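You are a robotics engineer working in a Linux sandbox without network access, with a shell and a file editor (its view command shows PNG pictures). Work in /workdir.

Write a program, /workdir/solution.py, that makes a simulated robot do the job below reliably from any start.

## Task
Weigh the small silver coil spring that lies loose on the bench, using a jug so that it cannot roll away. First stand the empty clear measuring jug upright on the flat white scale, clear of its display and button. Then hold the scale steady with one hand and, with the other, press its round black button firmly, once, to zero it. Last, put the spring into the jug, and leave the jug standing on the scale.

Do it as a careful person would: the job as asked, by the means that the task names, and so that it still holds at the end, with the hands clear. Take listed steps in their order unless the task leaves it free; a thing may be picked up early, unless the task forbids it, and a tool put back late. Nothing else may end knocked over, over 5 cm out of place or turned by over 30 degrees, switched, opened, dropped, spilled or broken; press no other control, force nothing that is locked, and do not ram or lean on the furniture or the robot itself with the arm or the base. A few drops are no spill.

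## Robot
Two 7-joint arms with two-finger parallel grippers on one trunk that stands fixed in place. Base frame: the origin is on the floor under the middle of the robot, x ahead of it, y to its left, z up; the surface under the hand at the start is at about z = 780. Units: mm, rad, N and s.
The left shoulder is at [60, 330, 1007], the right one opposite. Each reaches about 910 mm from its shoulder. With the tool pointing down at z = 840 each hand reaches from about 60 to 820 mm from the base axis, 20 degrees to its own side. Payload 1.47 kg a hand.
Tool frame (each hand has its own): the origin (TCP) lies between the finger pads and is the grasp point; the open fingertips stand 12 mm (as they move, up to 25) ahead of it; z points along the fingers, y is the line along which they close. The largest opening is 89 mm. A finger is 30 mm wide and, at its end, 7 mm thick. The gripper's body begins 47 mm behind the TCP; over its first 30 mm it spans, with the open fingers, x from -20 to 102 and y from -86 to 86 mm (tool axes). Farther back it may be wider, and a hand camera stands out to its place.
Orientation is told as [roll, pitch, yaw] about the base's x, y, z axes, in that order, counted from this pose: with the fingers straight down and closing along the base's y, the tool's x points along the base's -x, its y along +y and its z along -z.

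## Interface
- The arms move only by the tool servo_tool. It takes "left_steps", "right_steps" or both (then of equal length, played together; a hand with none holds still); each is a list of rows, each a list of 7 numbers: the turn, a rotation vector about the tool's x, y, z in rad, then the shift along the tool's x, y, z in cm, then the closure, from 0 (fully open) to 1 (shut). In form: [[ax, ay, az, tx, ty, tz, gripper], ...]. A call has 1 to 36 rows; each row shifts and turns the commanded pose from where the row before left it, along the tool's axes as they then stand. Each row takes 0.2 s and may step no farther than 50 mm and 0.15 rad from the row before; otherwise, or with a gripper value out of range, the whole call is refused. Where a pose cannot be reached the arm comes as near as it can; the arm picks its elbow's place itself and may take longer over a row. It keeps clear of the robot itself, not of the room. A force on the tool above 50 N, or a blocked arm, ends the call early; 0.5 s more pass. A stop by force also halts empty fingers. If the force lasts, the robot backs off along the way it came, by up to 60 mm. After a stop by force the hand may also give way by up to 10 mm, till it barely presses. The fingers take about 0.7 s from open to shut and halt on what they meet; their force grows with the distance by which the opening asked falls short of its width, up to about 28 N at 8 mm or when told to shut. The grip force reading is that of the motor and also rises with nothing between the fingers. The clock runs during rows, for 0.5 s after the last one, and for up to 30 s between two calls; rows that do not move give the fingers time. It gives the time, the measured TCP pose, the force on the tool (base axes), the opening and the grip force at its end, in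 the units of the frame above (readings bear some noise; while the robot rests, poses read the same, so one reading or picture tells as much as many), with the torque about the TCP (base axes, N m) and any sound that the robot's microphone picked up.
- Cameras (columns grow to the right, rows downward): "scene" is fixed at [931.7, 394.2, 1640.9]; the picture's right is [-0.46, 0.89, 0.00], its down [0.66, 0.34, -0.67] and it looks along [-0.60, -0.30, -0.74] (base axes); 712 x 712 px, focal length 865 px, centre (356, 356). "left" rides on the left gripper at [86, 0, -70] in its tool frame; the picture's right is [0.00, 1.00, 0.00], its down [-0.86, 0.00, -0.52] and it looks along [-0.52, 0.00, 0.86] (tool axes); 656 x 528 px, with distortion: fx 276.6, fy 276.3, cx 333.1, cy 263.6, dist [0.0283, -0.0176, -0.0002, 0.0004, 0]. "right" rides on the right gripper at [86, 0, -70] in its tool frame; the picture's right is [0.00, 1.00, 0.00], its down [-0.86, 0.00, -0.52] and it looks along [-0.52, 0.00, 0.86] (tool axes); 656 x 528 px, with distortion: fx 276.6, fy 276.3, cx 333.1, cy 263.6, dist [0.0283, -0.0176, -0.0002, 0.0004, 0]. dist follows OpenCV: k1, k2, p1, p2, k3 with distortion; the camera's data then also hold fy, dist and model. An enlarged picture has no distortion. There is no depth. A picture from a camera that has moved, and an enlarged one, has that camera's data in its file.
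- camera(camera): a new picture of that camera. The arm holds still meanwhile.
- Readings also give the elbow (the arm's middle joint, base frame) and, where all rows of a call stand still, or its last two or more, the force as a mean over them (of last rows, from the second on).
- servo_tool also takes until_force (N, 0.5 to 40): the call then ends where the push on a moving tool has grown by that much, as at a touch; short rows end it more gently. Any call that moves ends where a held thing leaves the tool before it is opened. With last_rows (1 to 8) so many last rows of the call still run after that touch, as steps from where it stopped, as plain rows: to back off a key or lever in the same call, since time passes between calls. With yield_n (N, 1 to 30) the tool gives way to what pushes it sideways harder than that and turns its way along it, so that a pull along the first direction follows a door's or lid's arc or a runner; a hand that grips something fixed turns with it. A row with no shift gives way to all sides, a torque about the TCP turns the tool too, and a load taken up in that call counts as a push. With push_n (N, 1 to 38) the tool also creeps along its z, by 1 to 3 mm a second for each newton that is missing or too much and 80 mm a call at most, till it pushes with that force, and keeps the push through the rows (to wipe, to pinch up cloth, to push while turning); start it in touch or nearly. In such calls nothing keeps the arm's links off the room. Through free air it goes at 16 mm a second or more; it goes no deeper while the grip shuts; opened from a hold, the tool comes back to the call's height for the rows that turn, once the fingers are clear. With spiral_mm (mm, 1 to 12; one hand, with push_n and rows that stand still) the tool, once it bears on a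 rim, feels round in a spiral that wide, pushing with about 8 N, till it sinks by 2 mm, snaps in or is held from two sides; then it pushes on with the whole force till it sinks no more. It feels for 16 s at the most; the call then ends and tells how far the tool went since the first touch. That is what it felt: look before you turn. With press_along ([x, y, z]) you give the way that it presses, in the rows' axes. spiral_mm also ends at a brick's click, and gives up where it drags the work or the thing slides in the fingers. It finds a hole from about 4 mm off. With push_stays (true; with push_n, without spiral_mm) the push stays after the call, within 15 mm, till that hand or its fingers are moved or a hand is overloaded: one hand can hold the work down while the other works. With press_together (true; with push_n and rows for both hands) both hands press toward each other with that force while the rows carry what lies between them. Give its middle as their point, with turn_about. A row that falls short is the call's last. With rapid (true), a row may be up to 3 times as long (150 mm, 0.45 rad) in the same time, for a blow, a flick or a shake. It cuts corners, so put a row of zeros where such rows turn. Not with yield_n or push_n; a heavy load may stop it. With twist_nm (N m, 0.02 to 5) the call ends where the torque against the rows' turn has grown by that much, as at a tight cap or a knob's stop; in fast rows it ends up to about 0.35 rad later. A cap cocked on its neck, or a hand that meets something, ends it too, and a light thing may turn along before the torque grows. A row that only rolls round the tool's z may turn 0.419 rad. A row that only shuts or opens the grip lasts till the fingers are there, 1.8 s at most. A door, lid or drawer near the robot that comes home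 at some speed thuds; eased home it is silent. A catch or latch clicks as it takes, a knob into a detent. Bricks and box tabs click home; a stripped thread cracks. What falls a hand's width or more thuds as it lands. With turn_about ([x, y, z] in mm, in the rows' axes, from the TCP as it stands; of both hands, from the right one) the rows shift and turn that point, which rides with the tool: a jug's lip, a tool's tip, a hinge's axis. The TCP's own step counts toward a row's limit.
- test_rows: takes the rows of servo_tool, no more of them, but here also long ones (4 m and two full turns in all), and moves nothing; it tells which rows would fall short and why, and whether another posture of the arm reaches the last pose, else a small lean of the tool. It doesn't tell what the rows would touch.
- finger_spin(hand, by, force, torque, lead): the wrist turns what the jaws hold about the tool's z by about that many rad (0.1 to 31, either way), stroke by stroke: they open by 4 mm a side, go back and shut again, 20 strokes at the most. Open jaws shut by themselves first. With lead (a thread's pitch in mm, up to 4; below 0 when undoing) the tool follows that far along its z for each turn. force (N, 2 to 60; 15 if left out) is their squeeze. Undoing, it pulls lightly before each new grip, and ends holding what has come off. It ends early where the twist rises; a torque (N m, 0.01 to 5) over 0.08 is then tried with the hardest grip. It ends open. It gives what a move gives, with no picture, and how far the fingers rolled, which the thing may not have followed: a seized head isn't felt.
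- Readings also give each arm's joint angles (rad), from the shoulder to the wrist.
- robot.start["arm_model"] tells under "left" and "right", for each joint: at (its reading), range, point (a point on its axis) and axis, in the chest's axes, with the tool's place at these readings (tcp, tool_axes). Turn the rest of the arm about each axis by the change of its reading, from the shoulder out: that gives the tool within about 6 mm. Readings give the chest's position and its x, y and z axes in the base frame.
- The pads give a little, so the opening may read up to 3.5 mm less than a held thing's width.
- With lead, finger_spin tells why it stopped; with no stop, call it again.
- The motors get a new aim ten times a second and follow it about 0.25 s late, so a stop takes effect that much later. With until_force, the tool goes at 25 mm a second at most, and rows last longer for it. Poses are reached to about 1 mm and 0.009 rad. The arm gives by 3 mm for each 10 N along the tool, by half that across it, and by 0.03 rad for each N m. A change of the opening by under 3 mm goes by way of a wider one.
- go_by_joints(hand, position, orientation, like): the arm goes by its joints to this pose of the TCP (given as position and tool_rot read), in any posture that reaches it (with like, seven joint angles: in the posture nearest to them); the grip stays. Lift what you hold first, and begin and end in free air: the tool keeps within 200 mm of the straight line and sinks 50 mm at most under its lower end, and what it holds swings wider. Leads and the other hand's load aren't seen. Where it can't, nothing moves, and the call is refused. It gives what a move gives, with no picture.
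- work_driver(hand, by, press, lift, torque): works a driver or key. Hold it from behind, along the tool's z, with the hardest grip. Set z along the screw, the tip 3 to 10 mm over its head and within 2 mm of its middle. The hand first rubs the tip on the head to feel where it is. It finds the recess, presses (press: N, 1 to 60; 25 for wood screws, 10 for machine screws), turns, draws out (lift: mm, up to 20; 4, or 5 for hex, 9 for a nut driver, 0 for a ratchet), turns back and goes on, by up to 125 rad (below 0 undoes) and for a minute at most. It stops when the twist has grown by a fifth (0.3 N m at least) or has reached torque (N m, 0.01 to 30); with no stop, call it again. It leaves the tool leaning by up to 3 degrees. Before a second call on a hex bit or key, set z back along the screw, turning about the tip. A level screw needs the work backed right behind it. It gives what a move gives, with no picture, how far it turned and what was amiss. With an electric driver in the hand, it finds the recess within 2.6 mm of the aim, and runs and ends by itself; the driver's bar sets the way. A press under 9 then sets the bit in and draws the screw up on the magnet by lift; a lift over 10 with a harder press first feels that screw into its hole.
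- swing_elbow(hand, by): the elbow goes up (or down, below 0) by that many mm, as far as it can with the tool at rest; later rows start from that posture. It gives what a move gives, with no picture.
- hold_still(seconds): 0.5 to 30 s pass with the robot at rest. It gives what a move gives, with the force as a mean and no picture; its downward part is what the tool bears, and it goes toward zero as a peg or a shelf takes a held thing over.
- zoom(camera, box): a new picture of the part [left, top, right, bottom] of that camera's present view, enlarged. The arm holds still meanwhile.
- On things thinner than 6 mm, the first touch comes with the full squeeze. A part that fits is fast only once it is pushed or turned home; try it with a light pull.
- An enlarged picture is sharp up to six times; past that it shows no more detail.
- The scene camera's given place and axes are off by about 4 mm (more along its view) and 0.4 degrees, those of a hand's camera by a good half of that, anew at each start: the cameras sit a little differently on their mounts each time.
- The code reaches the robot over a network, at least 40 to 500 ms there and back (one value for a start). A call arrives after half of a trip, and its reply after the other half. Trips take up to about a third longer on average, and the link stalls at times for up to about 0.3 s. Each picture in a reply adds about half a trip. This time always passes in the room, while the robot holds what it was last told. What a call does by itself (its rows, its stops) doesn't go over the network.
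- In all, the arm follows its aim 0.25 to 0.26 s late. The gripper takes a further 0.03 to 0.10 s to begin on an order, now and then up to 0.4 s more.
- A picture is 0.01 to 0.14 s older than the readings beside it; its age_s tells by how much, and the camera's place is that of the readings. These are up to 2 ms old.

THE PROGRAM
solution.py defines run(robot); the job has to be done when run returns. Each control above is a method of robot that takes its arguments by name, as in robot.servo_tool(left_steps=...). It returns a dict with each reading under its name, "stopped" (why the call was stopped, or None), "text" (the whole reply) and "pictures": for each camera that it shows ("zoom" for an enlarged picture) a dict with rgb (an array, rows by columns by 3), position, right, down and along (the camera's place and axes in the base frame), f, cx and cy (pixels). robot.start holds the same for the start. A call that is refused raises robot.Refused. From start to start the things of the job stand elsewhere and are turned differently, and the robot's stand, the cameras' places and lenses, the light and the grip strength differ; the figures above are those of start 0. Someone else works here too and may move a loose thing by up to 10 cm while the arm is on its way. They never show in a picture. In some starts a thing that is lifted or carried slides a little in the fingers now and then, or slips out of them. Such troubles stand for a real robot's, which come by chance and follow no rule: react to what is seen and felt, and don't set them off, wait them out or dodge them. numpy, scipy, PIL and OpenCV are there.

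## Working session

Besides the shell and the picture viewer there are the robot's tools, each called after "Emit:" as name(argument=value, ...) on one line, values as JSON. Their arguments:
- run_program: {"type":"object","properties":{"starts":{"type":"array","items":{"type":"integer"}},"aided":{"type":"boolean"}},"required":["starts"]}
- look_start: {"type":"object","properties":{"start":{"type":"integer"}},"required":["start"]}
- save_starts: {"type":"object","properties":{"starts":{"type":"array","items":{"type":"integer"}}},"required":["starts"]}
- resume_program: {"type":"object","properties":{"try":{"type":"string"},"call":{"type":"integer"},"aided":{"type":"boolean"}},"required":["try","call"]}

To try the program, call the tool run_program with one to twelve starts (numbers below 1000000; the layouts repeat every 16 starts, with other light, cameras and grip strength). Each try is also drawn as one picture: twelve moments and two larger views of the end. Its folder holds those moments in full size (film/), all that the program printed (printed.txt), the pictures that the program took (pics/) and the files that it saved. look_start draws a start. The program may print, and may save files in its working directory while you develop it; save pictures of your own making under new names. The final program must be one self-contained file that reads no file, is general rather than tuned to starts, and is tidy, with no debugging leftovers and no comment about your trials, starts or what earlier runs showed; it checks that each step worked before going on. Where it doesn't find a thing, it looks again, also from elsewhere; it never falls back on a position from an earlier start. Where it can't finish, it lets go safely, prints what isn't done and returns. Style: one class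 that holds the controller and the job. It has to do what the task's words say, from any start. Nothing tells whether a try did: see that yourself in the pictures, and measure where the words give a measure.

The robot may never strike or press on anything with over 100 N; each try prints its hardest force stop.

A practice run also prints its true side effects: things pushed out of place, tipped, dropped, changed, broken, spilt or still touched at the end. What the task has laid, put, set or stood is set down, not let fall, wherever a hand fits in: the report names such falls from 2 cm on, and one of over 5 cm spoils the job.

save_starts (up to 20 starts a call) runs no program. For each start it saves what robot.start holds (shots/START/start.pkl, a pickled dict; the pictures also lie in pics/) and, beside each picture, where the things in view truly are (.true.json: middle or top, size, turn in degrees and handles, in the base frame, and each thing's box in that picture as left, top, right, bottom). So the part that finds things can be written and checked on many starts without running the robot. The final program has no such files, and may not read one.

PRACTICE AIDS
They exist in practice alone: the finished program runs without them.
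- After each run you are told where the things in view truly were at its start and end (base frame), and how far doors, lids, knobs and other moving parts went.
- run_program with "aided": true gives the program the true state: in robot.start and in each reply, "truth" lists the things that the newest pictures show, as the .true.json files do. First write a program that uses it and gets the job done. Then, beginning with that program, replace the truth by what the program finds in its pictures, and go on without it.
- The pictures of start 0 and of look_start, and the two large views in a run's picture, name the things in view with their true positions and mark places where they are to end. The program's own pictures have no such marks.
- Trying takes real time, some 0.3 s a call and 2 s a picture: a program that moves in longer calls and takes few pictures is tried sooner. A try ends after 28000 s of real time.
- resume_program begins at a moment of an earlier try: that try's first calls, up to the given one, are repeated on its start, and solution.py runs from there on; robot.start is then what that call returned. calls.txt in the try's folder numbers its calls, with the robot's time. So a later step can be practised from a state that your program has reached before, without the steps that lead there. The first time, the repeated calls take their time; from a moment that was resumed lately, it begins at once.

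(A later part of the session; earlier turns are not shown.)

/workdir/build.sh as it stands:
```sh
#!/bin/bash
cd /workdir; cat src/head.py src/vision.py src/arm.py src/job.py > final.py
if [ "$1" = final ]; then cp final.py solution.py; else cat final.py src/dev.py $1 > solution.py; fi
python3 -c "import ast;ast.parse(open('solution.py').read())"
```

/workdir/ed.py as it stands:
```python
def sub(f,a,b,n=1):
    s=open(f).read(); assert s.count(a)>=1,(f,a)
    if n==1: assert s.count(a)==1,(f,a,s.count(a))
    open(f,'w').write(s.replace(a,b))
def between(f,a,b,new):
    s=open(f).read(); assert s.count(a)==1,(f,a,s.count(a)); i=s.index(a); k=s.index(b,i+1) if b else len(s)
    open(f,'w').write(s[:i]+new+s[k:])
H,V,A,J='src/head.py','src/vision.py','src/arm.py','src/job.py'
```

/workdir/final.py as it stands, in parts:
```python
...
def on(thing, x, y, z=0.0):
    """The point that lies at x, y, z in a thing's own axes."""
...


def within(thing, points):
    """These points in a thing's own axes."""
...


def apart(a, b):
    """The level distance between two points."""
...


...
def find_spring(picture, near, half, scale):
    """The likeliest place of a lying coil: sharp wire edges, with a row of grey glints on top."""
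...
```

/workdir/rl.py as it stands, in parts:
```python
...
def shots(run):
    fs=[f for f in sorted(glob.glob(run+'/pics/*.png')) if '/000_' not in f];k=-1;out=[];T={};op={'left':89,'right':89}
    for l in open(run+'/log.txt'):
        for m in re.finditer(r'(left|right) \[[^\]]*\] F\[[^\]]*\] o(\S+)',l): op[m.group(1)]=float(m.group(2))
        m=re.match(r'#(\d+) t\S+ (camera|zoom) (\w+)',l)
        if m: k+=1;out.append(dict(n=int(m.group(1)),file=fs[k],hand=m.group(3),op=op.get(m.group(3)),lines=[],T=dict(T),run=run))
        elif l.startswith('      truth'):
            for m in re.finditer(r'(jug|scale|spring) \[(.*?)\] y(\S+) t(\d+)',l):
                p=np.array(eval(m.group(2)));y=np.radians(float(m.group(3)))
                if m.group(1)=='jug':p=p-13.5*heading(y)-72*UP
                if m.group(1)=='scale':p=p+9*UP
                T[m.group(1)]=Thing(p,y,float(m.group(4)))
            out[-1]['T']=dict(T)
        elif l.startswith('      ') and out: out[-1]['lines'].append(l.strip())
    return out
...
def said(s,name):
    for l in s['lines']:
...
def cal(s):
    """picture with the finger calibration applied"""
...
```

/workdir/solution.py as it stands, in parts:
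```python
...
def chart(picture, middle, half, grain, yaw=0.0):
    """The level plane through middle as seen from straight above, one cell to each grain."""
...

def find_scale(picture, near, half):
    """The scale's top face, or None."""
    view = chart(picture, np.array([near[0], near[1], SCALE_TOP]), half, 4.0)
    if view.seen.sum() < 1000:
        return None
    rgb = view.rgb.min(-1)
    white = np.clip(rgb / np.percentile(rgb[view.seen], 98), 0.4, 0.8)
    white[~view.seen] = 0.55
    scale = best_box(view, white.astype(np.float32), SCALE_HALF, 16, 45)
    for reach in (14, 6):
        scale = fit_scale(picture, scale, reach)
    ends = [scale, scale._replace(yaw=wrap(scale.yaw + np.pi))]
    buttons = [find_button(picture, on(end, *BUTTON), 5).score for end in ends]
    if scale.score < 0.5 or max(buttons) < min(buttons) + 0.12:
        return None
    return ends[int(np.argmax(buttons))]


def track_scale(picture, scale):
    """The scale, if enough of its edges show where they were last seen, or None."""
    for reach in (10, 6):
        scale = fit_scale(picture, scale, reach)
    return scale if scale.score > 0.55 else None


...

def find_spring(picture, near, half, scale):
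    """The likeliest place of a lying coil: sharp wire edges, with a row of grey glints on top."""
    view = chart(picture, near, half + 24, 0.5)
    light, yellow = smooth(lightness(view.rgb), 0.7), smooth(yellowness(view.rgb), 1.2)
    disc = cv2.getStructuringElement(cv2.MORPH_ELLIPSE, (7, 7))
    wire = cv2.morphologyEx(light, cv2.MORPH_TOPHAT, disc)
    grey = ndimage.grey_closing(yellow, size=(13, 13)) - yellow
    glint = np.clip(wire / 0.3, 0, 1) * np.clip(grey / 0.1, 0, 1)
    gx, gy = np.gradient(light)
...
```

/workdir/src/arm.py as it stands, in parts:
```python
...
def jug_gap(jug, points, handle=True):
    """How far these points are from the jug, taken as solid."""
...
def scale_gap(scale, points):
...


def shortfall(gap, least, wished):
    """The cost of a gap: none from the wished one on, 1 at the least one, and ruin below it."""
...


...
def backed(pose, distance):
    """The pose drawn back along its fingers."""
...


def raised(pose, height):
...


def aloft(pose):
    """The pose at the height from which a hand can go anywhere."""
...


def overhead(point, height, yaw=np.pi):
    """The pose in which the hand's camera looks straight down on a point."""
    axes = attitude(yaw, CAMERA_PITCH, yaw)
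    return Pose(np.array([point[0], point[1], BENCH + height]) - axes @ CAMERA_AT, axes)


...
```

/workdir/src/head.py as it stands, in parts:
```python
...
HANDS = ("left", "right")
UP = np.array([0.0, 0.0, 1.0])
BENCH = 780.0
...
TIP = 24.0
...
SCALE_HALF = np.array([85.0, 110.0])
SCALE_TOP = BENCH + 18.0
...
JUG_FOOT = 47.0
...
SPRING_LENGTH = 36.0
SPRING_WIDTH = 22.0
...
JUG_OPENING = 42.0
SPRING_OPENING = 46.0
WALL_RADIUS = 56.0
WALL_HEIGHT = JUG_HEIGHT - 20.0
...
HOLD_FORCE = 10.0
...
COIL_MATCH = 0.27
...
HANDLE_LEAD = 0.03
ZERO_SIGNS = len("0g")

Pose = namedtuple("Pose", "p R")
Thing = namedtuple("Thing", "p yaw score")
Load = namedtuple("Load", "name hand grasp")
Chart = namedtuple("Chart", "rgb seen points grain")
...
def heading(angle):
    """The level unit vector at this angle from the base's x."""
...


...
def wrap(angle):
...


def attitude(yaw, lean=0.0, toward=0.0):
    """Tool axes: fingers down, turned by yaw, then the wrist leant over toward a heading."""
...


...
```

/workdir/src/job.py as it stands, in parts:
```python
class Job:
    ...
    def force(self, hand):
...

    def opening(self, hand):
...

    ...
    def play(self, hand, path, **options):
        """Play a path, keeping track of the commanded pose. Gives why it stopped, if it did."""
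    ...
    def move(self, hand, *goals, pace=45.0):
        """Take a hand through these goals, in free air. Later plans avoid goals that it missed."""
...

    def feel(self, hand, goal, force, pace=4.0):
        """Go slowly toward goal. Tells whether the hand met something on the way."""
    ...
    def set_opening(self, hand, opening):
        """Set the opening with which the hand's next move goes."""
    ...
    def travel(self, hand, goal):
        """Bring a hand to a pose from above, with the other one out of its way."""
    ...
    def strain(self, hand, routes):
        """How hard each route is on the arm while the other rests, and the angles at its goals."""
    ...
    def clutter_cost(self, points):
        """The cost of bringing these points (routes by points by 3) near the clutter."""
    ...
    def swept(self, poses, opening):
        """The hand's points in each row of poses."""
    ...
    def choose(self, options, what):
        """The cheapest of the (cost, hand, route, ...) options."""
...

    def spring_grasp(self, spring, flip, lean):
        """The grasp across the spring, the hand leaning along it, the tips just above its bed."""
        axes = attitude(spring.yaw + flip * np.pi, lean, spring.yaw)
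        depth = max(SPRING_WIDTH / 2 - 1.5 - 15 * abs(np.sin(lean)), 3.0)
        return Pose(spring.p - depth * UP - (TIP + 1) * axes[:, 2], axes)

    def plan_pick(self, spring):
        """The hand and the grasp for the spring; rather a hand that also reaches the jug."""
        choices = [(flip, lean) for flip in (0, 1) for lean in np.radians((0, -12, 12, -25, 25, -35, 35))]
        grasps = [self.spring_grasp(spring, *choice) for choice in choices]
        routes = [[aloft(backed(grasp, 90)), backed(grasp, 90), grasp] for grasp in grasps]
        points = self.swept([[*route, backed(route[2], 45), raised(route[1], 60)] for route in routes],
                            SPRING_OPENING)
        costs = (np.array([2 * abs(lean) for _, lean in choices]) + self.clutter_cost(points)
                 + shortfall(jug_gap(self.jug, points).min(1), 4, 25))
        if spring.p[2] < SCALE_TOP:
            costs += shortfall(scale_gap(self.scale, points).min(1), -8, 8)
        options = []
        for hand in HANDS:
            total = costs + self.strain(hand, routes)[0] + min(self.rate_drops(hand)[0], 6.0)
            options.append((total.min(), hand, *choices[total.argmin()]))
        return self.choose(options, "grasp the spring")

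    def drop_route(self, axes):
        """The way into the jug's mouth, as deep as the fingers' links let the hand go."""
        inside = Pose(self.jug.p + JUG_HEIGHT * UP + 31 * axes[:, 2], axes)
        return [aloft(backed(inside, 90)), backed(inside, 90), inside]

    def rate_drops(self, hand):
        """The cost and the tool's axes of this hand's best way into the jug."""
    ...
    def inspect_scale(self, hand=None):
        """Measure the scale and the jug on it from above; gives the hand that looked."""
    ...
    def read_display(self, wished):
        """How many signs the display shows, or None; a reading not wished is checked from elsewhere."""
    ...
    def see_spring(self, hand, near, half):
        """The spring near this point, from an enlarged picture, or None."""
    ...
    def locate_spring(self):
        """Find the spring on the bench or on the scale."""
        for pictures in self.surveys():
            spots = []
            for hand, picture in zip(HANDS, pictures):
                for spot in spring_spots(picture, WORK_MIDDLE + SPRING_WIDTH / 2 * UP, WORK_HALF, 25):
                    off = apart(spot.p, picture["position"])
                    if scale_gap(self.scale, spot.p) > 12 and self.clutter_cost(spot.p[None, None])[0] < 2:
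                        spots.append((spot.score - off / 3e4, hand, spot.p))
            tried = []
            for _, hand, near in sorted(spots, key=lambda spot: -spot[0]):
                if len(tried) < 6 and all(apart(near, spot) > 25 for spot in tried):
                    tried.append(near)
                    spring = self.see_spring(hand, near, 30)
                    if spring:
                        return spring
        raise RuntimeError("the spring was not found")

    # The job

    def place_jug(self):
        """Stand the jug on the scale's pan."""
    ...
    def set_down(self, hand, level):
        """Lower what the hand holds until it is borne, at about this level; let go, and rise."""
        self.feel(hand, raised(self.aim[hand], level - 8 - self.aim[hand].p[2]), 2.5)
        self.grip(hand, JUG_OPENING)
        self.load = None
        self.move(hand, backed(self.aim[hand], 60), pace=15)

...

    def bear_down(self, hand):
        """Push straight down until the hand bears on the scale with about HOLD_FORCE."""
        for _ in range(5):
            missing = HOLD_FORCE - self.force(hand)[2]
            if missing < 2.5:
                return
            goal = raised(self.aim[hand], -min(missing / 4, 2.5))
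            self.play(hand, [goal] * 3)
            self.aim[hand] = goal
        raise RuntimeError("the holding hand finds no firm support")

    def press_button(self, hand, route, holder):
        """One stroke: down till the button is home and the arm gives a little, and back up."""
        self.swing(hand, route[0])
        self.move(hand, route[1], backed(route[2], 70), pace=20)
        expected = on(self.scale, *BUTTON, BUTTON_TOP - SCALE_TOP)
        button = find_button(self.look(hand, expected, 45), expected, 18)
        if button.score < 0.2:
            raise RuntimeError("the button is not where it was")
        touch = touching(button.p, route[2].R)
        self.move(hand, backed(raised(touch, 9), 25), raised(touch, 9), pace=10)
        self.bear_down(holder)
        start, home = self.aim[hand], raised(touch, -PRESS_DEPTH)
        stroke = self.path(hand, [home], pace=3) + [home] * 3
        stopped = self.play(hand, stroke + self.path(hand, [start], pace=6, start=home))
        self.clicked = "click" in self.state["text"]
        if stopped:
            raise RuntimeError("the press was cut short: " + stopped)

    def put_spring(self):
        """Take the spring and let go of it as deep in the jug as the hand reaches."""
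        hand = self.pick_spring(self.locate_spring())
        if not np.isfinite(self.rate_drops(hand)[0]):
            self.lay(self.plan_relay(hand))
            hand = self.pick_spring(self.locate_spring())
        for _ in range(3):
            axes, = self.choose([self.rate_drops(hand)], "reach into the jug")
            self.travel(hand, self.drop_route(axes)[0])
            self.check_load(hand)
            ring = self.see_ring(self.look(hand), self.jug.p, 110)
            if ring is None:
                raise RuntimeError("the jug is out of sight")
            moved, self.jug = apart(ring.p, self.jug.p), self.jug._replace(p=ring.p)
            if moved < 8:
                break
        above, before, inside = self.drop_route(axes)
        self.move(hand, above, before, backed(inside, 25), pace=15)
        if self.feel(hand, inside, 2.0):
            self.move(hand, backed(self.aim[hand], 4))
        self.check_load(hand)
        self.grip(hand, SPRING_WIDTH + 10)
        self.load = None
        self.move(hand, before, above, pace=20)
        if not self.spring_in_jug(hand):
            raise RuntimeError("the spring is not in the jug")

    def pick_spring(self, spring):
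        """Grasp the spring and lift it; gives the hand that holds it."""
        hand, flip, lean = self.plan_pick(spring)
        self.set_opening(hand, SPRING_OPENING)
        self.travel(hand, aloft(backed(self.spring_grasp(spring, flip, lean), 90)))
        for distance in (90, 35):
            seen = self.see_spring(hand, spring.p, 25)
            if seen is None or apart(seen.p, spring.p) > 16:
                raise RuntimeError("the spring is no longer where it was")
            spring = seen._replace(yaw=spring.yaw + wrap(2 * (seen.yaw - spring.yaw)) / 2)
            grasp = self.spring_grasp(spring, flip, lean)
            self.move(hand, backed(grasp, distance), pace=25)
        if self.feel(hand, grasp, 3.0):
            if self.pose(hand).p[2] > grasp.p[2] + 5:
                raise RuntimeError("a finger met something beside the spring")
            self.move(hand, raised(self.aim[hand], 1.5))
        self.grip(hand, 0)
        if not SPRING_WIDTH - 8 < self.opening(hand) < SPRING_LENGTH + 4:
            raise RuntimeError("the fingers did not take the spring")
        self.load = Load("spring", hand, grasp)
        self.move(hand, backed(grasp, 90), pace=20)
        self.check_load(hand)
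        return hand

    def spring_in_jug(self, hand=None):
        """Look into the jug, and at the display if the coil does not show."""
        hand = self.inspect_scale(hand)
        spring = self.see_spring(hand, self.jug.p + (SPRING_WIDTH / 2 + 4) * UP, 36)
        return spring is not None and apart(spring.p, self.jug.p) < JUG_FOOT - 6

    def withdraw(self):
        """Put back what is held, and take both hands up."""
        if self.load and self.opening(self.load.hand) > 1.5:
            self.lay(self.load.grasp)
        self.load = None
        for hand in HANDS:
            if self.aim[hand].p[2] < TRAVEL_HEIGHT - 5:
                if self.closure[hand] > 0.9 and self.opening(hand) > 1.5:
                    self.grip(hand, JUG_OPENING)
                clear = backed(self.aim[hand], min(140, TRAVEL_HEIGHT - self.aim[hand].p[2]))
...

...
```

Emit:
run_program(starts=[41,42,44,32,34,35,38,39,40,101])

```text
start 41: the program ran to its end; ended at 199 s after 120 calls; force stops 0; side effects: none; picture: runs/018_start41/film.png
truly, at the start (base frame, mm): measuring jug middle [551.0, 475.0, 852.0], turned -107.0 degrees; parts scale pan top [616.0, 74.0, 798.0], turned -33.0 degrees; parts scale middle [606.0, 59.0, 789.0], turned -33.0 degrees; parts scale tare button middle [606.0, -43.0, 799.0], slid to -0.0 (shut 0.0, open 2.0); coil spring middle [471.0, -129.0, 791.0], turned -159.0 degrees
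truly, at the end (base frame, mm): measuring jug middle [604.0, 79.0, 870.0], turned 147.0 degrees; parts scale pan top [616.0, 74.0, 798.0], turned -33.0 degrees; parts scale middle [606.0, 59.0, 789.0], turned -33.0 degrees; parts scale tare button middle [606.0, -43.0, 799.0], slid to -0.0 (shut 0.0, open 2.0); coil spring middle [584.0, 72.0, 813.0], turned -115.0 degrees; thread tape spool middle [500.0, -259.0, 787.0], turned -90.0 degrees
truly, parts that move: parts scale tare button slides from 0 (shut) to 2 (open) mm: -0 at the start, -0 to -0 on the way, -0 at the end; inner red case latch turns from 0 (shut) to 110 (open) degrees: 0 at the start, 0 to 0 on the way, 0 at the end; outer red case latch turns from 0 (shut) to 110 (open) degrees: 0 at the start, 0 to 0 on the way, 0 at the end; red case lid turns from 0 (shut) to 100 (open) degrees: -0 at the start, -0 to -0 on the way, -0 at the end; bit case latch turns from 0 (shut) to 100 (open) degrees: -0 at the start, -0 to -0 on the way, -0 at the end; bit case lid turns from 0 (shut) to 100 (open) degrees: -0 at the start, -0 to -0 on the way, -0 at the end
zero_scale: the holding hand finds no firm support
Done.

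start 42: the program ran to its end; ended at 150 s after 94 calls; force stops 0; side effects: none; picture: runs/018_start42/film.png
truly, at the start (base frame, mm): measuring jug middle [490.0, 393.0, 852.0], turned -55.0 degrees; parts scale pan top [468.0, 144.0, 798.0], turned 61.0 degrees; parts scale middle [484.0, 136.0, 789.0], turned 61.0 degrees; parts scale tare button middle [586.0, 143.0, 799.0], slid to -0.0 (shut 0.0, open 2.0); coil spring middle [442.0, -350.0, 791.0], turned 92.0 degrees
truly, at the end (base frame, mm): measuring jug middle [464.0, 130.0, 870.0], turned -117.0 degrees; parts scale pan top [468.0, 144.0, 798.0], turned 62.0 degrees; parts scale middle [484.0, 136.0, 789.0], turned 62.0 degrees; parts scale tare button middle [586.0, 143.0, 799.0], slid to -0.0 (shut 0.0, open 2.0); coil spring middle [489.0, 160.0, 813.0], turned 65.0 degrees; thread tape spool middle [380.0, -370.0, 787.0], turned -90.0 degrees
truly, parts that move: parts scale tare button slides from 0 (shut) to 2 (open) mm: -0 at the start, -0 to -0 on the way, -0 at the end; inner red case latch turns from 0 (shut) to 110 (open) degrees: 0 at the start, 0 to 0 on the way, 0 at the end; outer red case latch turns from 0 (shut) to 110 (open) degrees: 0 at the start, 0 to 0 on the way, 0 at the end; red case lid turns from 0 (shut) to 100 (open) degrees: -0 at the start, -0 to -0 on the way, -0 at the end; carton end flap turns from -70 (shut) to 40 (open) degrees: -0.1 at the start, -0.1 to -0.1 on the way, -0.1 at the end; bit case latch turns from 0 (shut) to 100 (open) degrees: -0 at the start, -0 to -0 on the way, -0 at the end; bit case lid turns from 0 (shut) to 100 (open) degrees: -0 at the start, -0 to -0 on the way, -0 at the end
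Done.

start 44: the program ran to its end; ended at 146 s after 96 calls; force stops 0; side effects: none; picture: runs/018_start44/film.png
truly, at the start (base frame, mm): measuring jug middle [607.0, 457.0, 852.0], turned -110.0 degrees; parts scale pan top [519.0, 192.0, 798.0], turned 174.0 degrees; parts scale middle [521.0, 210.0, 789.0], turned 174.0 degrees; parts scale tare button middle [476.0, 301.0, 799.0], slid to -0.0 (shut 0.0, open 2.0); coil spring middle [429.0, -43.0, 791.0], turned -125.0 degrees
truly, at the end (base frame, mm): measuring jug middle [504.0, 187.0, 870.0], turned -167.0 degrees; parts scale pan top [519.0, 192.0, 798.0], turned 174.0 degrees; parts scale middle [521.0, 210.0, 789.0], turned 174.0 degrees; parts scale tare button middle [475.0, 301.0, 799.0], slid to -0.0 (shut 0.0, open 2.0); coil spring middle [508.0, 179.0, 813.0], turned -94.0 degrees; thread tape spool middle [550.0, -190.0, 787.0], turned -90.0 degrees
truly, parts that move: parts scale tare button slides from 0 (shut) to 2 (open) mm: -0 at the start, -0 to -0 on the way, -0 at the end; inner red case latch turns from 0 (shut) to 110 (open) degrees: 0 at the start, 0 to 0 on the way, 0 at the end; outer red case latch turns from 0 (shut) to 110 (open) degrees: 0 at the start, 0 to 0 on the way, 0 at the end; red case lid turns from 0 (shut) to 100 (open) degrees: -0 at the start, -0 to -0 on the way, -0 at the end
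Done.

start 32: the program ran to its end; ended at 143 s after 94 calls; force stops 0; side effects: none; picture: runs/018_start32/film.png
truly, at the start (base frame, mm): measuring jug middle [562.0, 341.0, 852.0], turned 57.0 degrees; parts scale pan top [455.0, 0.0, 798.0], turned 174.0 degrees; parts scale middle [457.0, 18.0, 789.0], turned 174.0 degrees; parts scale tare button middle [412.0, 109.0, 799.0], slid to -0.0 (shut 0.0, open 2.0); coil spring middle [475.0, -201.0, 791.0], turned -14.0 degrees
truly, at the end (base frame, mm): measuring jug middle [471.0, -2.0, 870.0], turned -6.0 degrees; parts scale pan top [455.0, 0.0, 798.0], turned 174.0 degrees; parts scale middle [457.0, 18.0, 789.0], turned 174.0 degrees; parts scale tare button middle [412.0, 109.0, 799.0], slid to -0.0 (shut 0.0, open 2.0); coil spring middle [458.0, 31.0, 813.0], turned 8.0 degrees; thread tape spool middle [551.0, -320.0, 787.0], turned -90.0 degrees
truly, parts that move: parts scale tare button slides from 0 (shut) to 2 (open) mm: -0 at the start, -0 to -0 on the way, -0 at the end; inner red case latch turns from 0 (shut) to 110 (open) degrees: 0 at the start, 0 to 0 on the way, 0 at the end; outer red case latch turns from 0 (shut) to 110 (open) degrees: 0 at the start, 0 to 0 on the way, 0 at the end; red case lid turns from 0 (shut) to 100 (open) degrees: -0 at the start, -0 to -0 on the way, -0 at the end; carton end flap turns from -70 (shut) to 40 (open) degrees: -0.1 at the start, -0.1 to -0.1 on the way, -0.1 at the end; carton bottom flap turns from -100 (shut) to 30 (open) degrees: 0.1 at the start, 0.1 to 0.1 on the way, 0.1 at the end; bit case latch turns from 0 (shut) to 100 (open) degrees: -0 at the start, -0 to -0 on the way, -0 at the end; bit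 case lid turns from 0 (shut) to 100 (open) degrees: -0 at the start, -0 to -0 on the way, -0 at the end
Done.

start 34: the program ran to its end; ended at 180 s after 95 calls; force stops 0; side effects: none; picture: runs/018_start34/film.png
truly, at the start (base frame, mm): measuring jug middle [600.0, 339.0, 852.0], turned 106.0 degrees; parts scale pan top [505.0, 74.0, 798.0], turned 52.0 degrees; parts scale middle [519.0, 63.0, 789.0], turned 52.0 degrees; parts scale tare button middle [621.0, 53.0, 799.0], slid to -0.0 (shut 0.0, open 2.0); coil spring middle [635.0, -329.0, 791.0], turned 164.0 degrees
truly, at the end (base frame, mm): measuring jug middle [511.0, 86.0, 870.0], turned 67.0 degrees; parts scale pan top [505.0, 74.0, 798.0], turned 52.0 degrees; parts scale middle [519.0, 63.0, 789.0], turned 52.0 degrees; parts scale tare button middle [621.0, 53.0, 799.0], slid to -0.0 (shut 0.0, open 2.0); coil spring middle [509.0, 73.0, 813.0], turned -179.0 degrees; thread tape spool middle [550.0, -245.0, 787.0], turned -90.0 degrees
truly, parts that move: parts scale tare button slides from 0 (shut) to 2 (open) mm: -0 at the start, -0 to -0 on the way, -0 at the end; inner red case latch turns from 0 (shut) to 110 (open) degrees: 0 at the start, 0 to 0 on the way, 0 at the end; outer red case latch turns from 0 (shut) to 110 (open) degrees: 0 at the start, 0 to 0 on the way, 0 at the end; red case lid turns from 0 (shut) to 100 (open) degrees: -0 at the start, -0 to -0 on the way, -0 at the end; carton end flap turns from -70 (shut) to 40 (open) degrees: -0.1 at the start, -0.1 to -0.1 on the way, -0.1 at the end; carton bottom flap turns from -100 (shut) to 30 (open) degrees: 0.1 at the start, 0.1 to 0.1 on the way, 0.1 at the end; carton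 top flap turns from -60 (shut) to 65 (open) degrees: 0 at the start, 0 to 0 on the way, 0 at the end; bit case latch turns from 0 (shut) to 100 (open) degrees: -0 at the start, -0 to -0 on the way, -0 at the end
Done.

start 35: the program ran to its end; ended at 140 s after 92 calls; force stops 0; side effects: none; picture: runs/018_start35/film.png
truly, at the start (base frame, mm): measuring jug middle [489.0, 197.0, 852.0], turned -136.0 degrees; parts scale pan top [548.0, -171.0, 798.0], turned -82.0 degrees; parts scale middle [530.0, -173.0, 789.0], turned -82.0 degrees; parts scale tare button middle [453.0, -240.0, 799.0], slid to -0.0 (shut 0.0, open 2.0); coil spring middle [487.0, -402.0, 791.0], turned -165.0 degrees
truly, at the end (base frame, mm): measuring jug middle [549.0, -156.0, 870.0], turned 98.0 degrees; parts scale pan top [548.0, -171.0, 798.0], turned -82.0 degrees; parts scale middle [530.0, -173.0, 789.0], turned -82.0 degrees; parts scale tare button middle [453.0, -240.0, 799.0], slid to -0.0 (shut 0.0, open 2.0); coil spring middle [548.0, -174.0, 813.0], turned -146.0 degrees; thread tape spool middle [500.0, -493.0, 787.0], turned -90.0 degrees
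truly, parts that move: parts scale tare button slides from 0 (shut) to 2 (open) mm: -0 at the start, -0 to -0 on the way, -0 at the end; inner red case latch turns from 0 (shut) to 110 (open) degrees: 0 at the start, 0 to 0 on the way, 0 at the end; carton end flap turns from -70 (shut) to 40 (open) degrees: -0.1 at the start, -0.1 to -0.1 on the way, -0.1 at the end; carton bottom flap turns from -100 (shut) to 30 (open) degrees: 0.1 at the start, 0.1 to 0.1 on the way, 0.1 at the end; carton top flap turns from -60 (shut) to 65 (open) degrees: 0 at the start, 0 to 0 on the way, 0 at the end; bit case latch turns from 0 (shut) to 100 (open) degrees: -0 at the start, -0 to -0 on the way, -0 at the end; bit case lid turns from 0 (shut) to 100 (open) degrees: -0 at the start, -0 to -0 on the way, -0 at the end
Done.

start 38: the program ran to its end; ended at 157 s after 97 calls; force stops 0; side effects: none; picture: runs/018_start38/film.png
truly, at the start (base frame, mm): measuring jug middle [538.0, 629.0, 852.0], turned -136.0 degrees; parts scale pan top [467.0, 185.0, 798.0], turned -133.0 degrees; parts scale middle [454.0, 197.0, 789.0], turned -133.0 degrees; parts scale tare button middle [354.0, 215.0, 799.0], slid to -0.0 (shut 0.0, open 2.0); coil spring middle [493.0, -188.0, 791.0], turned -78.0 degrees; thread tape spool middle [500.0, -78.0, 787.0], turned -90.0 degrees
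truly, at the end (base frame, mm): measuring jug middle [459.0, 174.0, 870.0], turned -132.0 degrees; parts scale pan top [467.0, 185.0, 798.0], turned -133.0 degrees; parts scale middle [454.0, 197.0, 789.0], turned -133.0 degrees; parts scale tare button middle [354.0, 215.0, 799.0], slid to -0.0 (shut 0.0, open 2.0); coil spring middle [498.0, 199.0, 813.0], turned -52.0 degrees
truly, parts that move: parts scale tare button slides from 0 (shut) to 2 (open) mm: -0 at the start, -0 to -0 on the way, -0 at the end; outer red case latch turns from 0 (shut) to 110 (open) degrees: 0 at the start, 0 to 0 on the way, 0 at the end; inner red case latch turns from 0 (shut) to 110 (open) degrees: 0 at the start, 0 to 0 on the way, 0 at the end; red case lid turns from 0 (shut) to 100 (open) degrees: -0 at the start, -0 to -0 on the way, -0 at the end; carton bottom flap turns from -100 (shut) to 30 (open) degrees: 0.1 at the start, 0.1 to 0.1 on the way, 0.1 at the end; bit case latch turns from 0 (shut) to 100 (open) degrees: -0 at the start, -0 to -0 on the way, -0 at the end; bit case lid turns from 0 (shut) to 100 (open) degrees: -0 at the start, -0 to -0 on the way, -0 at the end
Done.

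start 39: the program ran to its end; ended at 143 s after 93 calls; force stops 0; side effects: none; picture: runs/018_start39/film.png
truly, at the start (base frame, mm): measuring jug middle [492.0, 349.0, 852.0], turned -36.0 degrees; parts scale pan top [468.0, -50.0, 798.0], turned -90.0 degrees; parts scale middle [450.0, -50.0, 789.0], turned -90.0 degrees; parts scale tare button middle [364.0, -105.0, 799.0], slid to -0.0 (shut 0.0, open 2.0); coil spring middle [570.0, -223.0, 791.0], turned -29.0 degrees
truly, at the end (base frame, mm): measuring jug middle [480.0, -59.0, 870.0], turned -31.0 degrees; parts scale pan top [468.0, -50.0, 798.0], turned -90.0 degrees; parts scale middle [450.0, -50.0, 789.0], turned -90.0 degrees; parts scale tare button middle [364.0, -105.0, 799.0], slid to -0.0 (shut 0.0, open 2.0); coil spring middle [465.0, -53.0, 813.0], turned 4.0 degrees; thread tape spool middle [370.0, -370.0, 787.0], turned -90.0 degrees
truly, parts that move: parts scale tare button slides from 0 (shut) to 2 (open) mm: -0 at the start, -0 to -0 on the way, -0 at the end; inner red case latch turns from 0 (shut) to 110 (open) degrees: 0 at the start, 0 to 0 on the way, 0 at the end; outer red case latch turns from 0 (shut) to 110 (open) degrees: 0 at the start, 0 to 0 on the way, 0 at the end; red case lid turns from 0 (shut) to 100 (open) degrees: -0 at the start, -0 to -0 on the way, -0 at the end; bit case latch turns from 0 (shut) to 100 (open) degrees: -0 at the start, -0 to -0 on the way, -0 at the end; bit case lid turns from 0 (shut) to 100 (open) degrees: -0 at the start, -0 to -0 on the way, -0 at the end
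Done.

start 40: the program ran to its end; ended at 134 s after 90 calls; force stops 0; side effects: none; picture: runs/018_start40/film.png
truly, at the start (base frame, mm): measuring jug middle [592.0, 261.0, 852.0], turned -83.0 degrees; parts scale pan top [509.0, -47.0, 798.0], turned -112.0 degrees; parts scale middle [492.0, -40.0, 789.0], turned -112.0 degrees; parts scale tare button middle [392.0, -58.0, 799.0], slid to -0.0 (shut 0.0, open 2.0); coil spring middle [392.0, -275.0, 791.0], turned 19.0 degrees
truly, at the end (base frame, mm): measuring jug middle [506.0, -61.0, 870.0], turned -111.0 degrees; parts scale pan top [509.0, -47.0, 798.0], turned -112.0 degrees; parts scale middle [492.0, -40.0, 789.0], turned -112.0 degrees; parts scale tare button middle [392.0, -58.0, 799.0], slid to -0.0 (shut 0.0, open 2.0); coil spring middle [538.0, -65.0, 813.0], turned 26.0 degrees; thread tape spool middle [461.0, -270.0, 787.0], turned -90.0 degrees
truly, parts that move: parts scale tare button slides from 0 (shut) to 2 (open) mm: -0 at the start, -0 to -0 on the way, -0 at the end; inner red case latch turns from 0 (shut) to 110 (open) degrees: 0 at the start, 0 to 0 on the way, 0 at the end; red case lid turns from 0 (shut) to 100 (open) degrees: -0 at the start, -0 to -0 on the way, -0 at the end; bit case latch turns from 0 (shut) to 100 (open) degrees: -0 at the start, -0 to -0 on the way, -0 at the end; bit case lid turns from 0 (shut) to 100 (open) degrees: -0 at the start, -0 to -0 on the way, -0 at the end
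Done.

start 101: the program ran to its end; ended at 152 s after 97 calls; force stops 0; side effects: none; picture: runs/018_start101/film.png
truly, at the start (base frame, mm): measuring jug middle [601.0, 414.0, 852.0], turned 90.0 degrees; parts scale pan top [581.0, 168.0, 798.0], turned -128.0 degrees; parts scale middle [567.0, 179.0, 789.0], turned -128.0 degrees; parts scale tare button middle [465.0, 189.0, 799.0], slid to -0.0 (shut 0.0, open 2.0); coil spring middle [368.0, 154.0, 791.0], turned -26.0 degrees; thread tape spool middle [500.0, -97.0, 787.0], turned -90.0 degrees
truly, at the end (base frame, mm): measuring jug middle [591.0, 178.0, 870.0], turned 53.0 degrees; parts scale pan top [581.0, 168.0, 798.0], turned -128.0 degrees; parts scale middle [567.0, 179.0, 789.0], turned -128.0 degrees; parts scale tare button middle [465.0, 189.0, 799.0], slid to -0.0 (shut 0.0, open 2.0); coil spring middle [586.0, 196.0, 813.0], turned 2.0 degrees
truly, parts that move: parts scale tare button slides from 0 (shut) to 2 (open) mm: -0 at the start, -0 to -0 on the way, -0 at the end; inner red case latch turns from 0 (shut) to 110 (open) degrees: 0 at the start, 0 to 0 on the way, 0 at the end; red case lid turns from 0 (shut) to 100 (open) degrees: -0 at the start, -0 to -0 on the way, -0 at the end; outer red case latch turns from 0 (shut) to 110 (open) degrees: 0 at the start, 0 to 0 on the way, 0 at the end
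Done.
```

```bash
cd /workdir && cp solution.py good_018.py && cat > chk.py <<'E'
"""chk.py RUN : end displays of all starts of a run, clicks, and holder force at the press"""
import sys,glob,re,cv2,numpy as np
exec(open('rl.py').read())
ims=[]
for run in sorted(glob.glob('runs/%s_start*'%sys.argv[1]),key=lambda r:int(r.split('start')[1])):
    t=open(run+'/log.txt').read(); S=shots(run)
    s=[x for x in S if said(x,'find_scale') or said(x,'track_scale')][-1]
    sc=said(s,'find_scale') or said(s,'track_scale')
    v=chart(cal(s),sc.p,(95,120),0.8,sc.yaw); im=np.ascontiguousarray(np.rot90(v.rgb)[...,::-1]).astype(np.uint8)
    cv2.putText(im,run.split('start')[1],(4,18),0,0.6,(0,0,255),2); ims.append(im)
    sp=[l[6:] for x in S for l in x['lines'] if l.startswith('find_spring')]
    print(run[5:],'clicks',t.count('click'),'signs',re.findall(r'count_signs (\S+)',t),'btn',re.findall(r'find_button .* (s\S+)\)',t),'spring',[re.sub(r'.* s','',x)[:4] if 'T(' in x else '-' for x in sp],'thud' if 'thud' in t else '', 'cal',np.round([float(x) for x in re.findall(r'camera_offset .* s(\S+)\)',t)][:2],2))
while len(ims)%5: ims.append(ims[0]*0)
cv2.imwrite('m.png',np.vstack([np.hstack(ims[i:i+5]) for i in range(0,len(ims),5)]))
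E
python3 chk.py 018; n=$(grep -n "!! " runs/018_start41/log.txt | head -1 | cut -d: -f1); sed -n "$((n-26)),$((n+1))p" runs/018_start41/log.txt | grep -v "^   move" | cut -c1-250; grep -n "^#.* left.*o0" runs/018_start41/log.txt | tail -14 | cut -c1-140
```

```text
018_start32 clicks 1 signs ['2'] btn ['s1.13'] spring ['0.62', '0.50', '0.42', '0.57']  cal [0.9 0.8]
018_start34 clicks 1 signs ['2'] btn ['s1.21'] spring ['0.52', '0.65', '0.56', '0.52'] thud cal [0.9 0.8]
018_start35 clicks 1 signs ['2'] btn ['s1.13'] spring ['0.53', '0.67', '0.46', '0.49']  cal [0.6 0.8]
018_start38 clicks 1 signs ['2'] btn ['s1.08'] spring ['0.43', '0.58', '0.42', '0.36']  cal [0.8 0.9]
018_start39 clicks 1 signs ['2'] btn ['s1.18'] spring ['0.62', '0.66', '0.38', '0.56']  cal [0.9 0.8]
018_start40 clicks 1 signs ['2'] btn ['s1.12'] spring ['0.65', '0.51', '0.48', '0.39']  cal [0.4 0.8]
018_start41 clicks 1 signs ['2'] btn ['s1.18'] spring ['0.70', '0.68', '0.37', '0.56']  cal [0.7 0.6]
018_start42 clicks 1 signs ['2'] btn ['s1.13'] spring ['0.63', '0.61', '0.50', '0.57']  cal [0.8 0.9]
018_start44 clicks 1 signs ['2'] btn ['s1.15'] spring ['-', '0.67', '0.69', '0.39', '0.65']  cal [0.8 0.9]
018_start101 clicks 1 signs ['2'] btn ['s1.06'] spring ['0.67', '0.56', '0.48', '0.46'] thud cal [0.6 0.9]
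   costs hold the scale and press its button [1.1  4.08]
   plan_zeroing [T([615.3  69.6 798. ] 147 s0.10)] -> [left [P([ 619.  239. 1025.] y-87 l21@-267) P([619. 239. 960.] y-87 l21@-267) P([622. 186. 820.] y-87 l21@-267)] [P([ 602.  -84. 1025.] y175 l15@-95) P([602. -84. 971.] y175 l15@-95) P([606. -45. 
#31 t56.6 go_by_joints  left [618.9, 238.9, 1025.5] F[0.2, -0.1, -0.2] o88.7 [-0.02  0.27  0.04  1.58  0.37  1.28  1.55] [-0.04  0.27  0.07  1.59  0.36  1.28  1.55]
#32 t58.3 servo_tool  left [619.0, 239.1, 1025.4] F[0.4, 0.0, -0.1] o0.0
#33 tNone camera left
      find_scale T([606.9  57.7 798. ] -33 s1.00)
#34 t60.4 servo_tool  left [619.3, 239.7, 960.8] F[0.6, 0.5, 0.1] o0.0
#35 tNone camera left
      find_scale None
      track_scale T([606.9  58.1 798. ] -33 s1.00)
#36 t62.5 servo_tool  left [621.0, 217.2, 903.5] F[-0.2, 0.3, -0.1] o0.0
#37 tNone camera left
      find_scale None
      track_scale T([607.   58.7 798. ] -33 s0.80)
#38 t65.2 servo_tool  left [624.3, 186.2, 838.3] F[-0.1, 0.4, 0.1] o0.0
#39 t67.2 servo_tool  left [624.4, 187.5, 821.0] F[0.0, -0.2, -0.4] o0.0 stopped in row 6 (left hand): the force on the tool changed by as much as was asked; the commanded pose now lies on the row's line, as far along as the tool got
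   feel [left P([624. 187. 812.] y-87 l21@-267) 3.00] -> True 0.0s
#40 t68.5 servo_tool  left [624.6, 187.2, 821.0] F[-1.0, 0.8, 3.5] o0.0
#41 t69.9 servo_tool  left [625.2, 187.7, 820.8] F[-0.1, -0.4, 5.2] o0.0
#42 t71.2 servo_tool  left [625.2, 187.7, 820.7] F[-1.4, 0.8, 6.9] o0.0
#43 t72.5 servo_tool  left [625.2, 187.7, 820.7] F[-1.9, 0.9, 6.9] o0.0
#44 t73.8 servo_tool  left [625.7, 188.0, 820.5] F[-1.1, 1.0, 8.0] o0.0
!! hold_scale RuntimeError('the holding hand finds no firm support')
!! zero_scale RuntimeError('the holding hand finds no firm support')
131:#58 t101.5 servo_tool  left [618.7, 239.4, 1025.5] F[0.2, 0.6, -0.1] o0.0
135:#60 t103.6 servo_tool  left [618.0, 240.3, 959.5] F[0.2, 0.9, 0.1] o0.0
140:#62 t105.7 servo_tool  left [618.7, 217.0, 904.5] F[-0.1, 0.2, 0.2] o0.0
145:#64 t108.3 servo_tool  left [624.8, 186.3, 837.4] F[0.4, 0.8, -0.1] o0.0
147:#65 t110.6 servo_tool  left [625.3, 187.6, 820.9] F[0.1, 1.1, 0.4] o0.0 stopped in row 7 (left hand): the force on the tool changed by a
149:#66 t111.9 servo_tool  left [625.4, 187.4, 820.9] F[0.5, -0.6, 3.8] o0.0
150:#67 t113.2 servo_tool  left [625.9, 187.7, 820.8] F[-0.9, 0.1, 6.3] o0.0
151:#68 t114.6 servo_tool  left [625.9, 187.7, 820.8] F[-1.9, 0.4, 8.0] o0.0
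162:#74 t124.9 servo_tool  left [626.1, 187.8, 820.7] F[0.2, 0.6, 7.0] o0.0
163:#75 t126.2 servo_tool  left [626.2, 187.8, 820.6] F[-1.9, 0.5, 8.6] o0.0
170:#80 t138.6 servo_tool  left [617.2, 237.8, 1024.1] F[0.8, 0.3, -0.3] o0.0
172:#81 t141.9 go_by_joints  left [382.3, 450.4, 1155.7] F[-0.5, 0.3, -0.4] o0.0 [-0.53 -0.82  0.01  2.36  0.29  1.14 -0.58] [-0.52 -0.82  0
173:#82 t143.0 servo_tool  left [382.7, 450.3, 1155.8] F[-0.4, -0.4, 0.1] o0.0
187:#89 t153.3 go_by_joints  left [382.7, 259.1, 1156.0] F[1.6, 0.7, 0.5] o0.0 [ 0.3  -0.89  0.01  2.4  -0.17  1.12  0.35] [ 0.32 -0.9  -0. 
```

View /workdir/m.png

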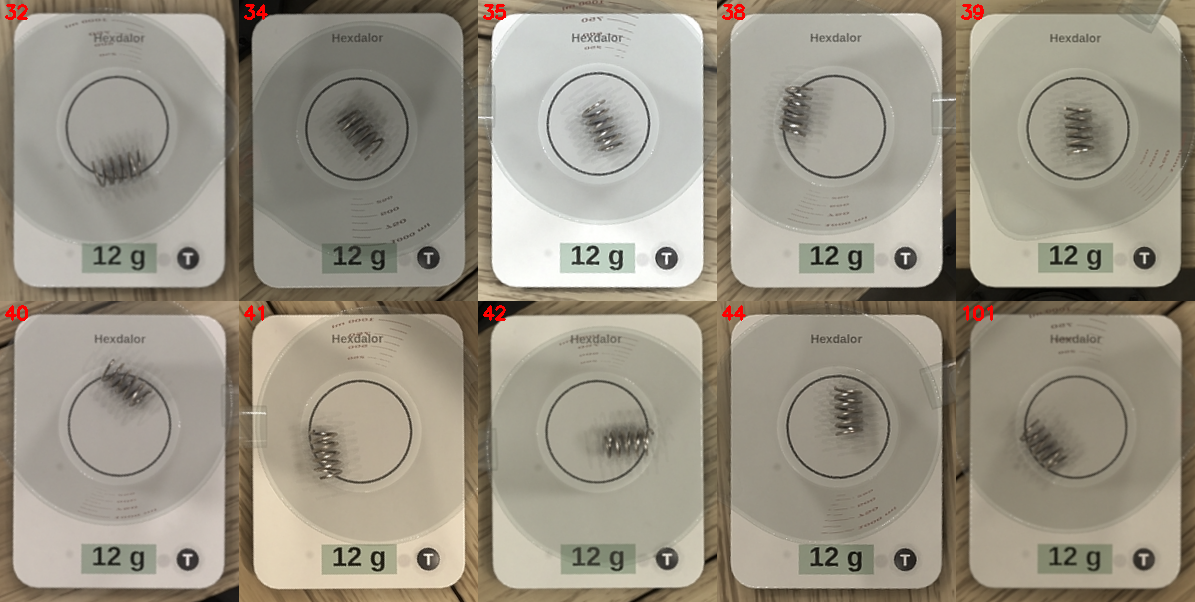

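```bash
cd /workdir && grep -B3 -A1 thud runs/018_start34/log.txt runs/018_start101/log.txt | cut -c22-240; awk '/^#/{t=substr($2,2)+0; if(t>0){ if(t-p>6) print t-p, $0; p=t}}' runs/018_start34/log.txt | cut -c1-250; for s in 32 34 35 38 39 40 41 42 44 101; do grep -h "^#.*servo" runs/018_start$s/log.txt | grep -v "force on the tool changed" | grep -E "o[0-9.]+ [a-z]" | sed -E 's/.* o[0-9.]+ //' | cut -c1-150; done | sort | uniq -c
```

```text
txt-   move [right P([ 505.   72. 1025.] y0 l0@-90) P([ 505.   72. 1002.] y0 l0@-90) P([505.  72. 937.] y0 l0@-90)] -> None 0.0s
txt-#85 t160.9 servo_tool  right [506.4, 71.1, 912.3] F[0.4, 0.9, 0.1] o21.8
txt-   feel [right P([505.  72. 912.] y0 l0@-90) 2.00] -> False 0.0s
txt:#86 t162.1 servo_tool  right [506.2, 71.0, 912.1] F[-0.3, 0.7, 0.0] o32.0 heard: thud
txt-#87 t164.6 servo_tool  right [504.9, 70.3, 1025.7] F[-0.5, 0.3, 1.2] o32.0

.txt-   move [left P([ 582.  168. 1025.] y180 l0@-90) P([ 582.  168. 1002.] y180 l0@-90) P([582. 168. 937.] y180 l0@-90)] -> None 0.0s
.txt-#87 t139.2 servo_tool  left [581.0, 168.9, 912.3] F[-0.3, -0.7, -0.6] o21.8
.txt-   feel [left P([582. 168. 912.] y180 l0@-90) 2.00] -> False 0.0s
.txt:#88 t140.4 servo_tool  left [581.1, 168.7, 913.1] F[1.2, 0.1, 0.6] o31.6 heard: thud
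.txt-#89 t142.6 servo_tool  left [581.5, 169.4, 1025.1] F[0.2, -0.2, -0.1] o31.6
8.5 #7 t19.6 go_by_joints  right [382.1, -450.1, 1155.5] F[0.0, -0.6, 0.5] o88.7 [-0.53 -0.82  0.01  2.36  0.3   1.14 -0.59] [-0.52 -0.82  0.    2.36  0.29  1.14 -0.58]
     10 heard: click
      2 heard: thud
```

```bash
cd /workdir && for r in runs/01[0156]_start*; do echo -n "${r:5} "; grep -h truth $r/log.txt | python3 -c "
import sys,re
o=[]
for l in sys.stdin:
    m=re.search(r'ing jug \[\S+ \S+ (\S+)\] y\S+ t(\d+)',l)
    if m and float(m.group(1))>873: o.append('J%s/%s'%m.groups())
    m=re.search(r' spring \[\S+ \S+ (\S+)\] y\S+ t(\d+)',l)
    if m and float(m.group(1))>830: o.append('S%s'%m.group(1))
print(*o[:6])"; done; grep -c "" runs/018_start34/log.txt; grep -E "[0-9]s$" runs/018_start34/log.txt | grep -v " 0\.[0-9]s$" | cut -c1-60,200- | sed -E 's/(^ *[a-z_]+).* ([0-9.]+s)$/\1 \2/' | tr '\n' ' '
```

```text
010_start0 J891.0/2 S1005.0
011_start1 J891.0/1 J891.0/1
011_start2 J887.0/1 S999.0
011_start3 J893.0/1 S1005.0
011_start4 J888.0/1
011_start5 J892.0/1 J890.0/1
011_start6 J888.0/1 S1006.0
011_start7 J891.0/1 S1005.0
011_start8 J891.0/1 S1005.0
015_start1 J891.0/1 J891.0/1
015_start2 J890.0/1 S1009.0
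016_start17 J891.0/1 S1007.0
016_start20 J892.0/1 S1009.0
016_start21 J888.0/1 S1010.0
016_start25 J893.0/1
016_start26 J883.0/1
016_start27 J890.0/2 S1009.0
016_start28 J886.0/1
016_start29 J892.0/1 S1010.0
016_start30 J887.0/1 S1010.0
016_start31 J888.0/1 S1009.0
199
   plan_carry [] -> [left T([505.6  74.4 798. ] 67 s0.00) 1.    place_jug 7.4s    plan_zeroing 1.5s    zero_scale 2.1s    put_spring 2.6s 
```

```bash
cd /workdir && python3 - <<'E'
exec(open('ed.py').read())
between(J,'    def bear_down(self','    def press_button','''    def bear_down(self, hand):
        """Push straight down until the hand bears on the scale with about HOLD_FORCE."""
        for _ in range(9):
            missing = HOLD_FORCE - self.force(hand)[2]
            if missing < 2.5:
                return
            goal = raised(self.aim[hand], -min(missing / 3, 2.5))
            self.play(hand, [goal] * 3)
            self.aim[hand] = goal
        raise RuntimeError("the holding hand finds no firm support")

''')
between(J,'    def spring_grasp(self','    def drop_route','''    def plan_pick(self, spring):
        """The hand and the grip for the spring; rather a hand that also reaches the jug."""
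        grips = [Grip(quarter, lean, aside) for quarter in range(4) for aside in (0, -7, 7)
                 for lean in np.radians((0, -12, 12, -25, 25, -35, 35))]
        routes, costs = [], []
        for grip in grips:
            grasp = spring_grasp(spring, grip)
            routes.append([aloft(backed(grasp, 90)), backed(grasp, 90), grasp])
            points = self.swept([[*routes[-1], backed(grasp, 45), raised(routes[-1][1], 60)]],
                                spring_opening(grip))
            cost = 2 * abs(grip.lean) + 0.7 * (grip.quarter % 2) + 0.06 * abs(grip.aside)
            cost += self.clutter_cost(points)[0] + shortfall(jug_gap(self.jug, points).min(), 4, 25)
            if spring.p[2] < SCALE_TOP:
                cost += 3 * shortfall(scale_gap(self.scale, points).min(), -4, 10)
            costs.append(cost)
        options = []
        for hand in HANDS:
            total = costs + self.strain(hand, routes)[0] + min(self.rate_drops(hand)[0], 6.0)
            options.append((total.min(), hand, grips[total.argmin()]))
        return self.choose(options, "grasp the spring")

''')
sub(A,'''def overhead(point''','''def spring_grasp(spring, grip):
    """The pose for this grip on the spring, with the fingertips just above its bed."""
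    yaw = spring.yaw + grip.quarter * np.pi / 2
    axes = attitude(yaw, grip.lean, yaw)
    depth = max(SPRING_WIDTH / 2 - 1.5 - 15 * abs(np.sin(grip.lean)), 3.0)
    return Pose(spring.p + grip.aside * heading(yaw) - depth * UP - (TIP + 1) * axes[:, 2], axes)


def spring_opening(grip):
    """The fingers' opening on the way to the spring: round its sides, or round its ends."""
    return (SPRING_LENGTH if grip.quarter % 2 else SPRING_WIDTH) + 24


def overhead(point''')
sub(H,'SPRING_OPENING = 46.0\n','')
sub(H,'''Load = namedtuple''','''Grip = namedtuple("Grip", "quarter lean aside")
Load = namedtuple''')
sub(H,'''ZERO_SIGNS = len("0g")
''','''ZERO_SIGNS = len("0g")
''')
between(J,'    def pick_spring(self','        if self.feel(hand, grasp','''    def pick_spring(self, spring):
        """Grasp the spring and lift it; gives the hand that holds it."""
        hand, grip = self.plan_pick(spring)
        self.set_opening(hand, spring_opening(grip))
        self.travel(hand, aloft(backed(spring_grasp(spring, grip), 90)))
        sightings = 0
        for distance in (90, 35):
            seen = self.see_spring(hand, spring.p, 25)
            if seen and apart(seen.p, spring.p) < 16 and abs(np.sin(seen.yaw - spring.yaw)) < 0.5:
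                spring = seen._replace(yaw=spring.yaw + wrap(2 * (seen.yaw - spring.yaw)) / 2)
                sightings += 1
            elif seen or not sightings and distance < 90:
                raise RuntimeError("the spring is no longer where it was")
            grasp = spring_grasp(spring, grip)
            self.move(hand, backed(grasp, distance), pace=25)
''')
between(J,'    def spring_in_jug(self','    def withdraw','''    def in_jug(self, spring):
        return apart(spring.p, self.jug.p) < JUG_FOOT - 5

    def check_spring(self, hand):
        """Make sure that the spring lies in the jug: by its coil, or else by its weight."""
        hand = self.inspect_scale(hand)
        spring = self.see_spring(hand, self.jug.p + (SPRING_WIDTH / 2 + 4) * UP, 36)
        if not (self.in_jug(spring) if spring else self.read_display(ZERO_SIGNS + 1) == ZERO_SIGNS + 1):
            raise RuntimeError("the spring is not in the jug")

''')
sub(J,'''        if not self.spring_in_jug(hand):
            raise RuntimeError("the spring is not in the jug")
''','''        self.check_spring(hand)
''')
sub(J,'''        hand = self.pick_spring(self.locate_spring())
        if not np.isfinite''','''        spring = self.locate_spring()
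        if self.in_jug(spring):
            return
        hand = self.pick_spring(spring)
        if not np.isfinite''')
sub(J,'self.grip(hand, SPRING_WIDTH + 10)','self.grip(hand, self.opening(hand) + 10)')
sub(J,'''        self.grip(hand, JUG_OPENING)
        self.load = None''','''        self.grip(hand, max(JUG_OPENING, self.opening(hand) + 16))
        self.load = None''')
sub(J,'''                    if spring:
                        return spring
        raise''','''                    if spring:
                        return spring
            spring = self.see_spring(self.inspect_scale(), on(self.scale, 0, 0, SPRING_WIDTH / 2), 125)
            if spring:
                on_top = (abs(within(self.scale, spring.p)[:2]) < SCALE_HALF).all()
                return spring if on_top else spring._replace(p=spring.p + (BENCH - SCALE_TOP) * UP)
        raise''')
E
./build.sh; cat > t17.py <<'E'
exec(open('rl.py').read())
import time
for run in sorted(glob.glob('runs/018_start*')):
    o=[]
    S=[x for x in shots(run) if said(x,'find_scale') and 'zoom' in x['file']]
    for s in S:
        sc=said(s,'find_scale');t=time.time();c=COIL_MATCH;COIL_MATCH=-1
        f=find_spring(cal(s),on(sc,0,0,11),125,sc);COIL_MATCH=c
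        o.append('#%d %s'%(s['n'],'%s %.2f'%(np.round(within(sc,f.p)[:2]),f.score) if f else '-'))
    print(run[5:],*o,'%.1fs'%(time.time()-t))
E
python3 t17.py
```

```text
018_start101 #30 [ 51. -76.] 0.04 #62 - #92 [-28.   5.] 0.55 2.2s
018_start32 #30 [-112.    7.] 0.05 #59 - #89 - 2.4s
018_start34 #30 [  38. -129.] 0.18 #60 - #90 [ 2. 14.] 0.56 2.3s
018_start35 #30 [-91.  97.] 0.10 #57 [ -6. 100.] 0.07 #87 [ 4. 19.] 0.54 2.2s
018_start38 #30 - #62 - #92 [-32.  31.] 0.27 2.2s
018_start39 #30 [  -2. -114.] 0.13 #58 - #88 [ 2. 16.] 0.58 2.1s
018_start40 #30 [ 52. 137.] 0.21 #55 - #85 [ 4. 55.] 0.42 2.4s
018_start41 #30 [ 51. -76.] 0.04 #85 [-73. 102.] 0.00 #115 [-26.  -2.] 0.52 2.4s
018_start42 #30 [ 56. -75.] 0.02 #59 [  -9. -146.] 0.08 #89 [22.  6.] 0.54 2.3s
018_start44 #30 [-136.   98.] 0.15 #60 [ 56. -81.] 0.00 #91 [ 8. 31.] 0.62 2.2s
```

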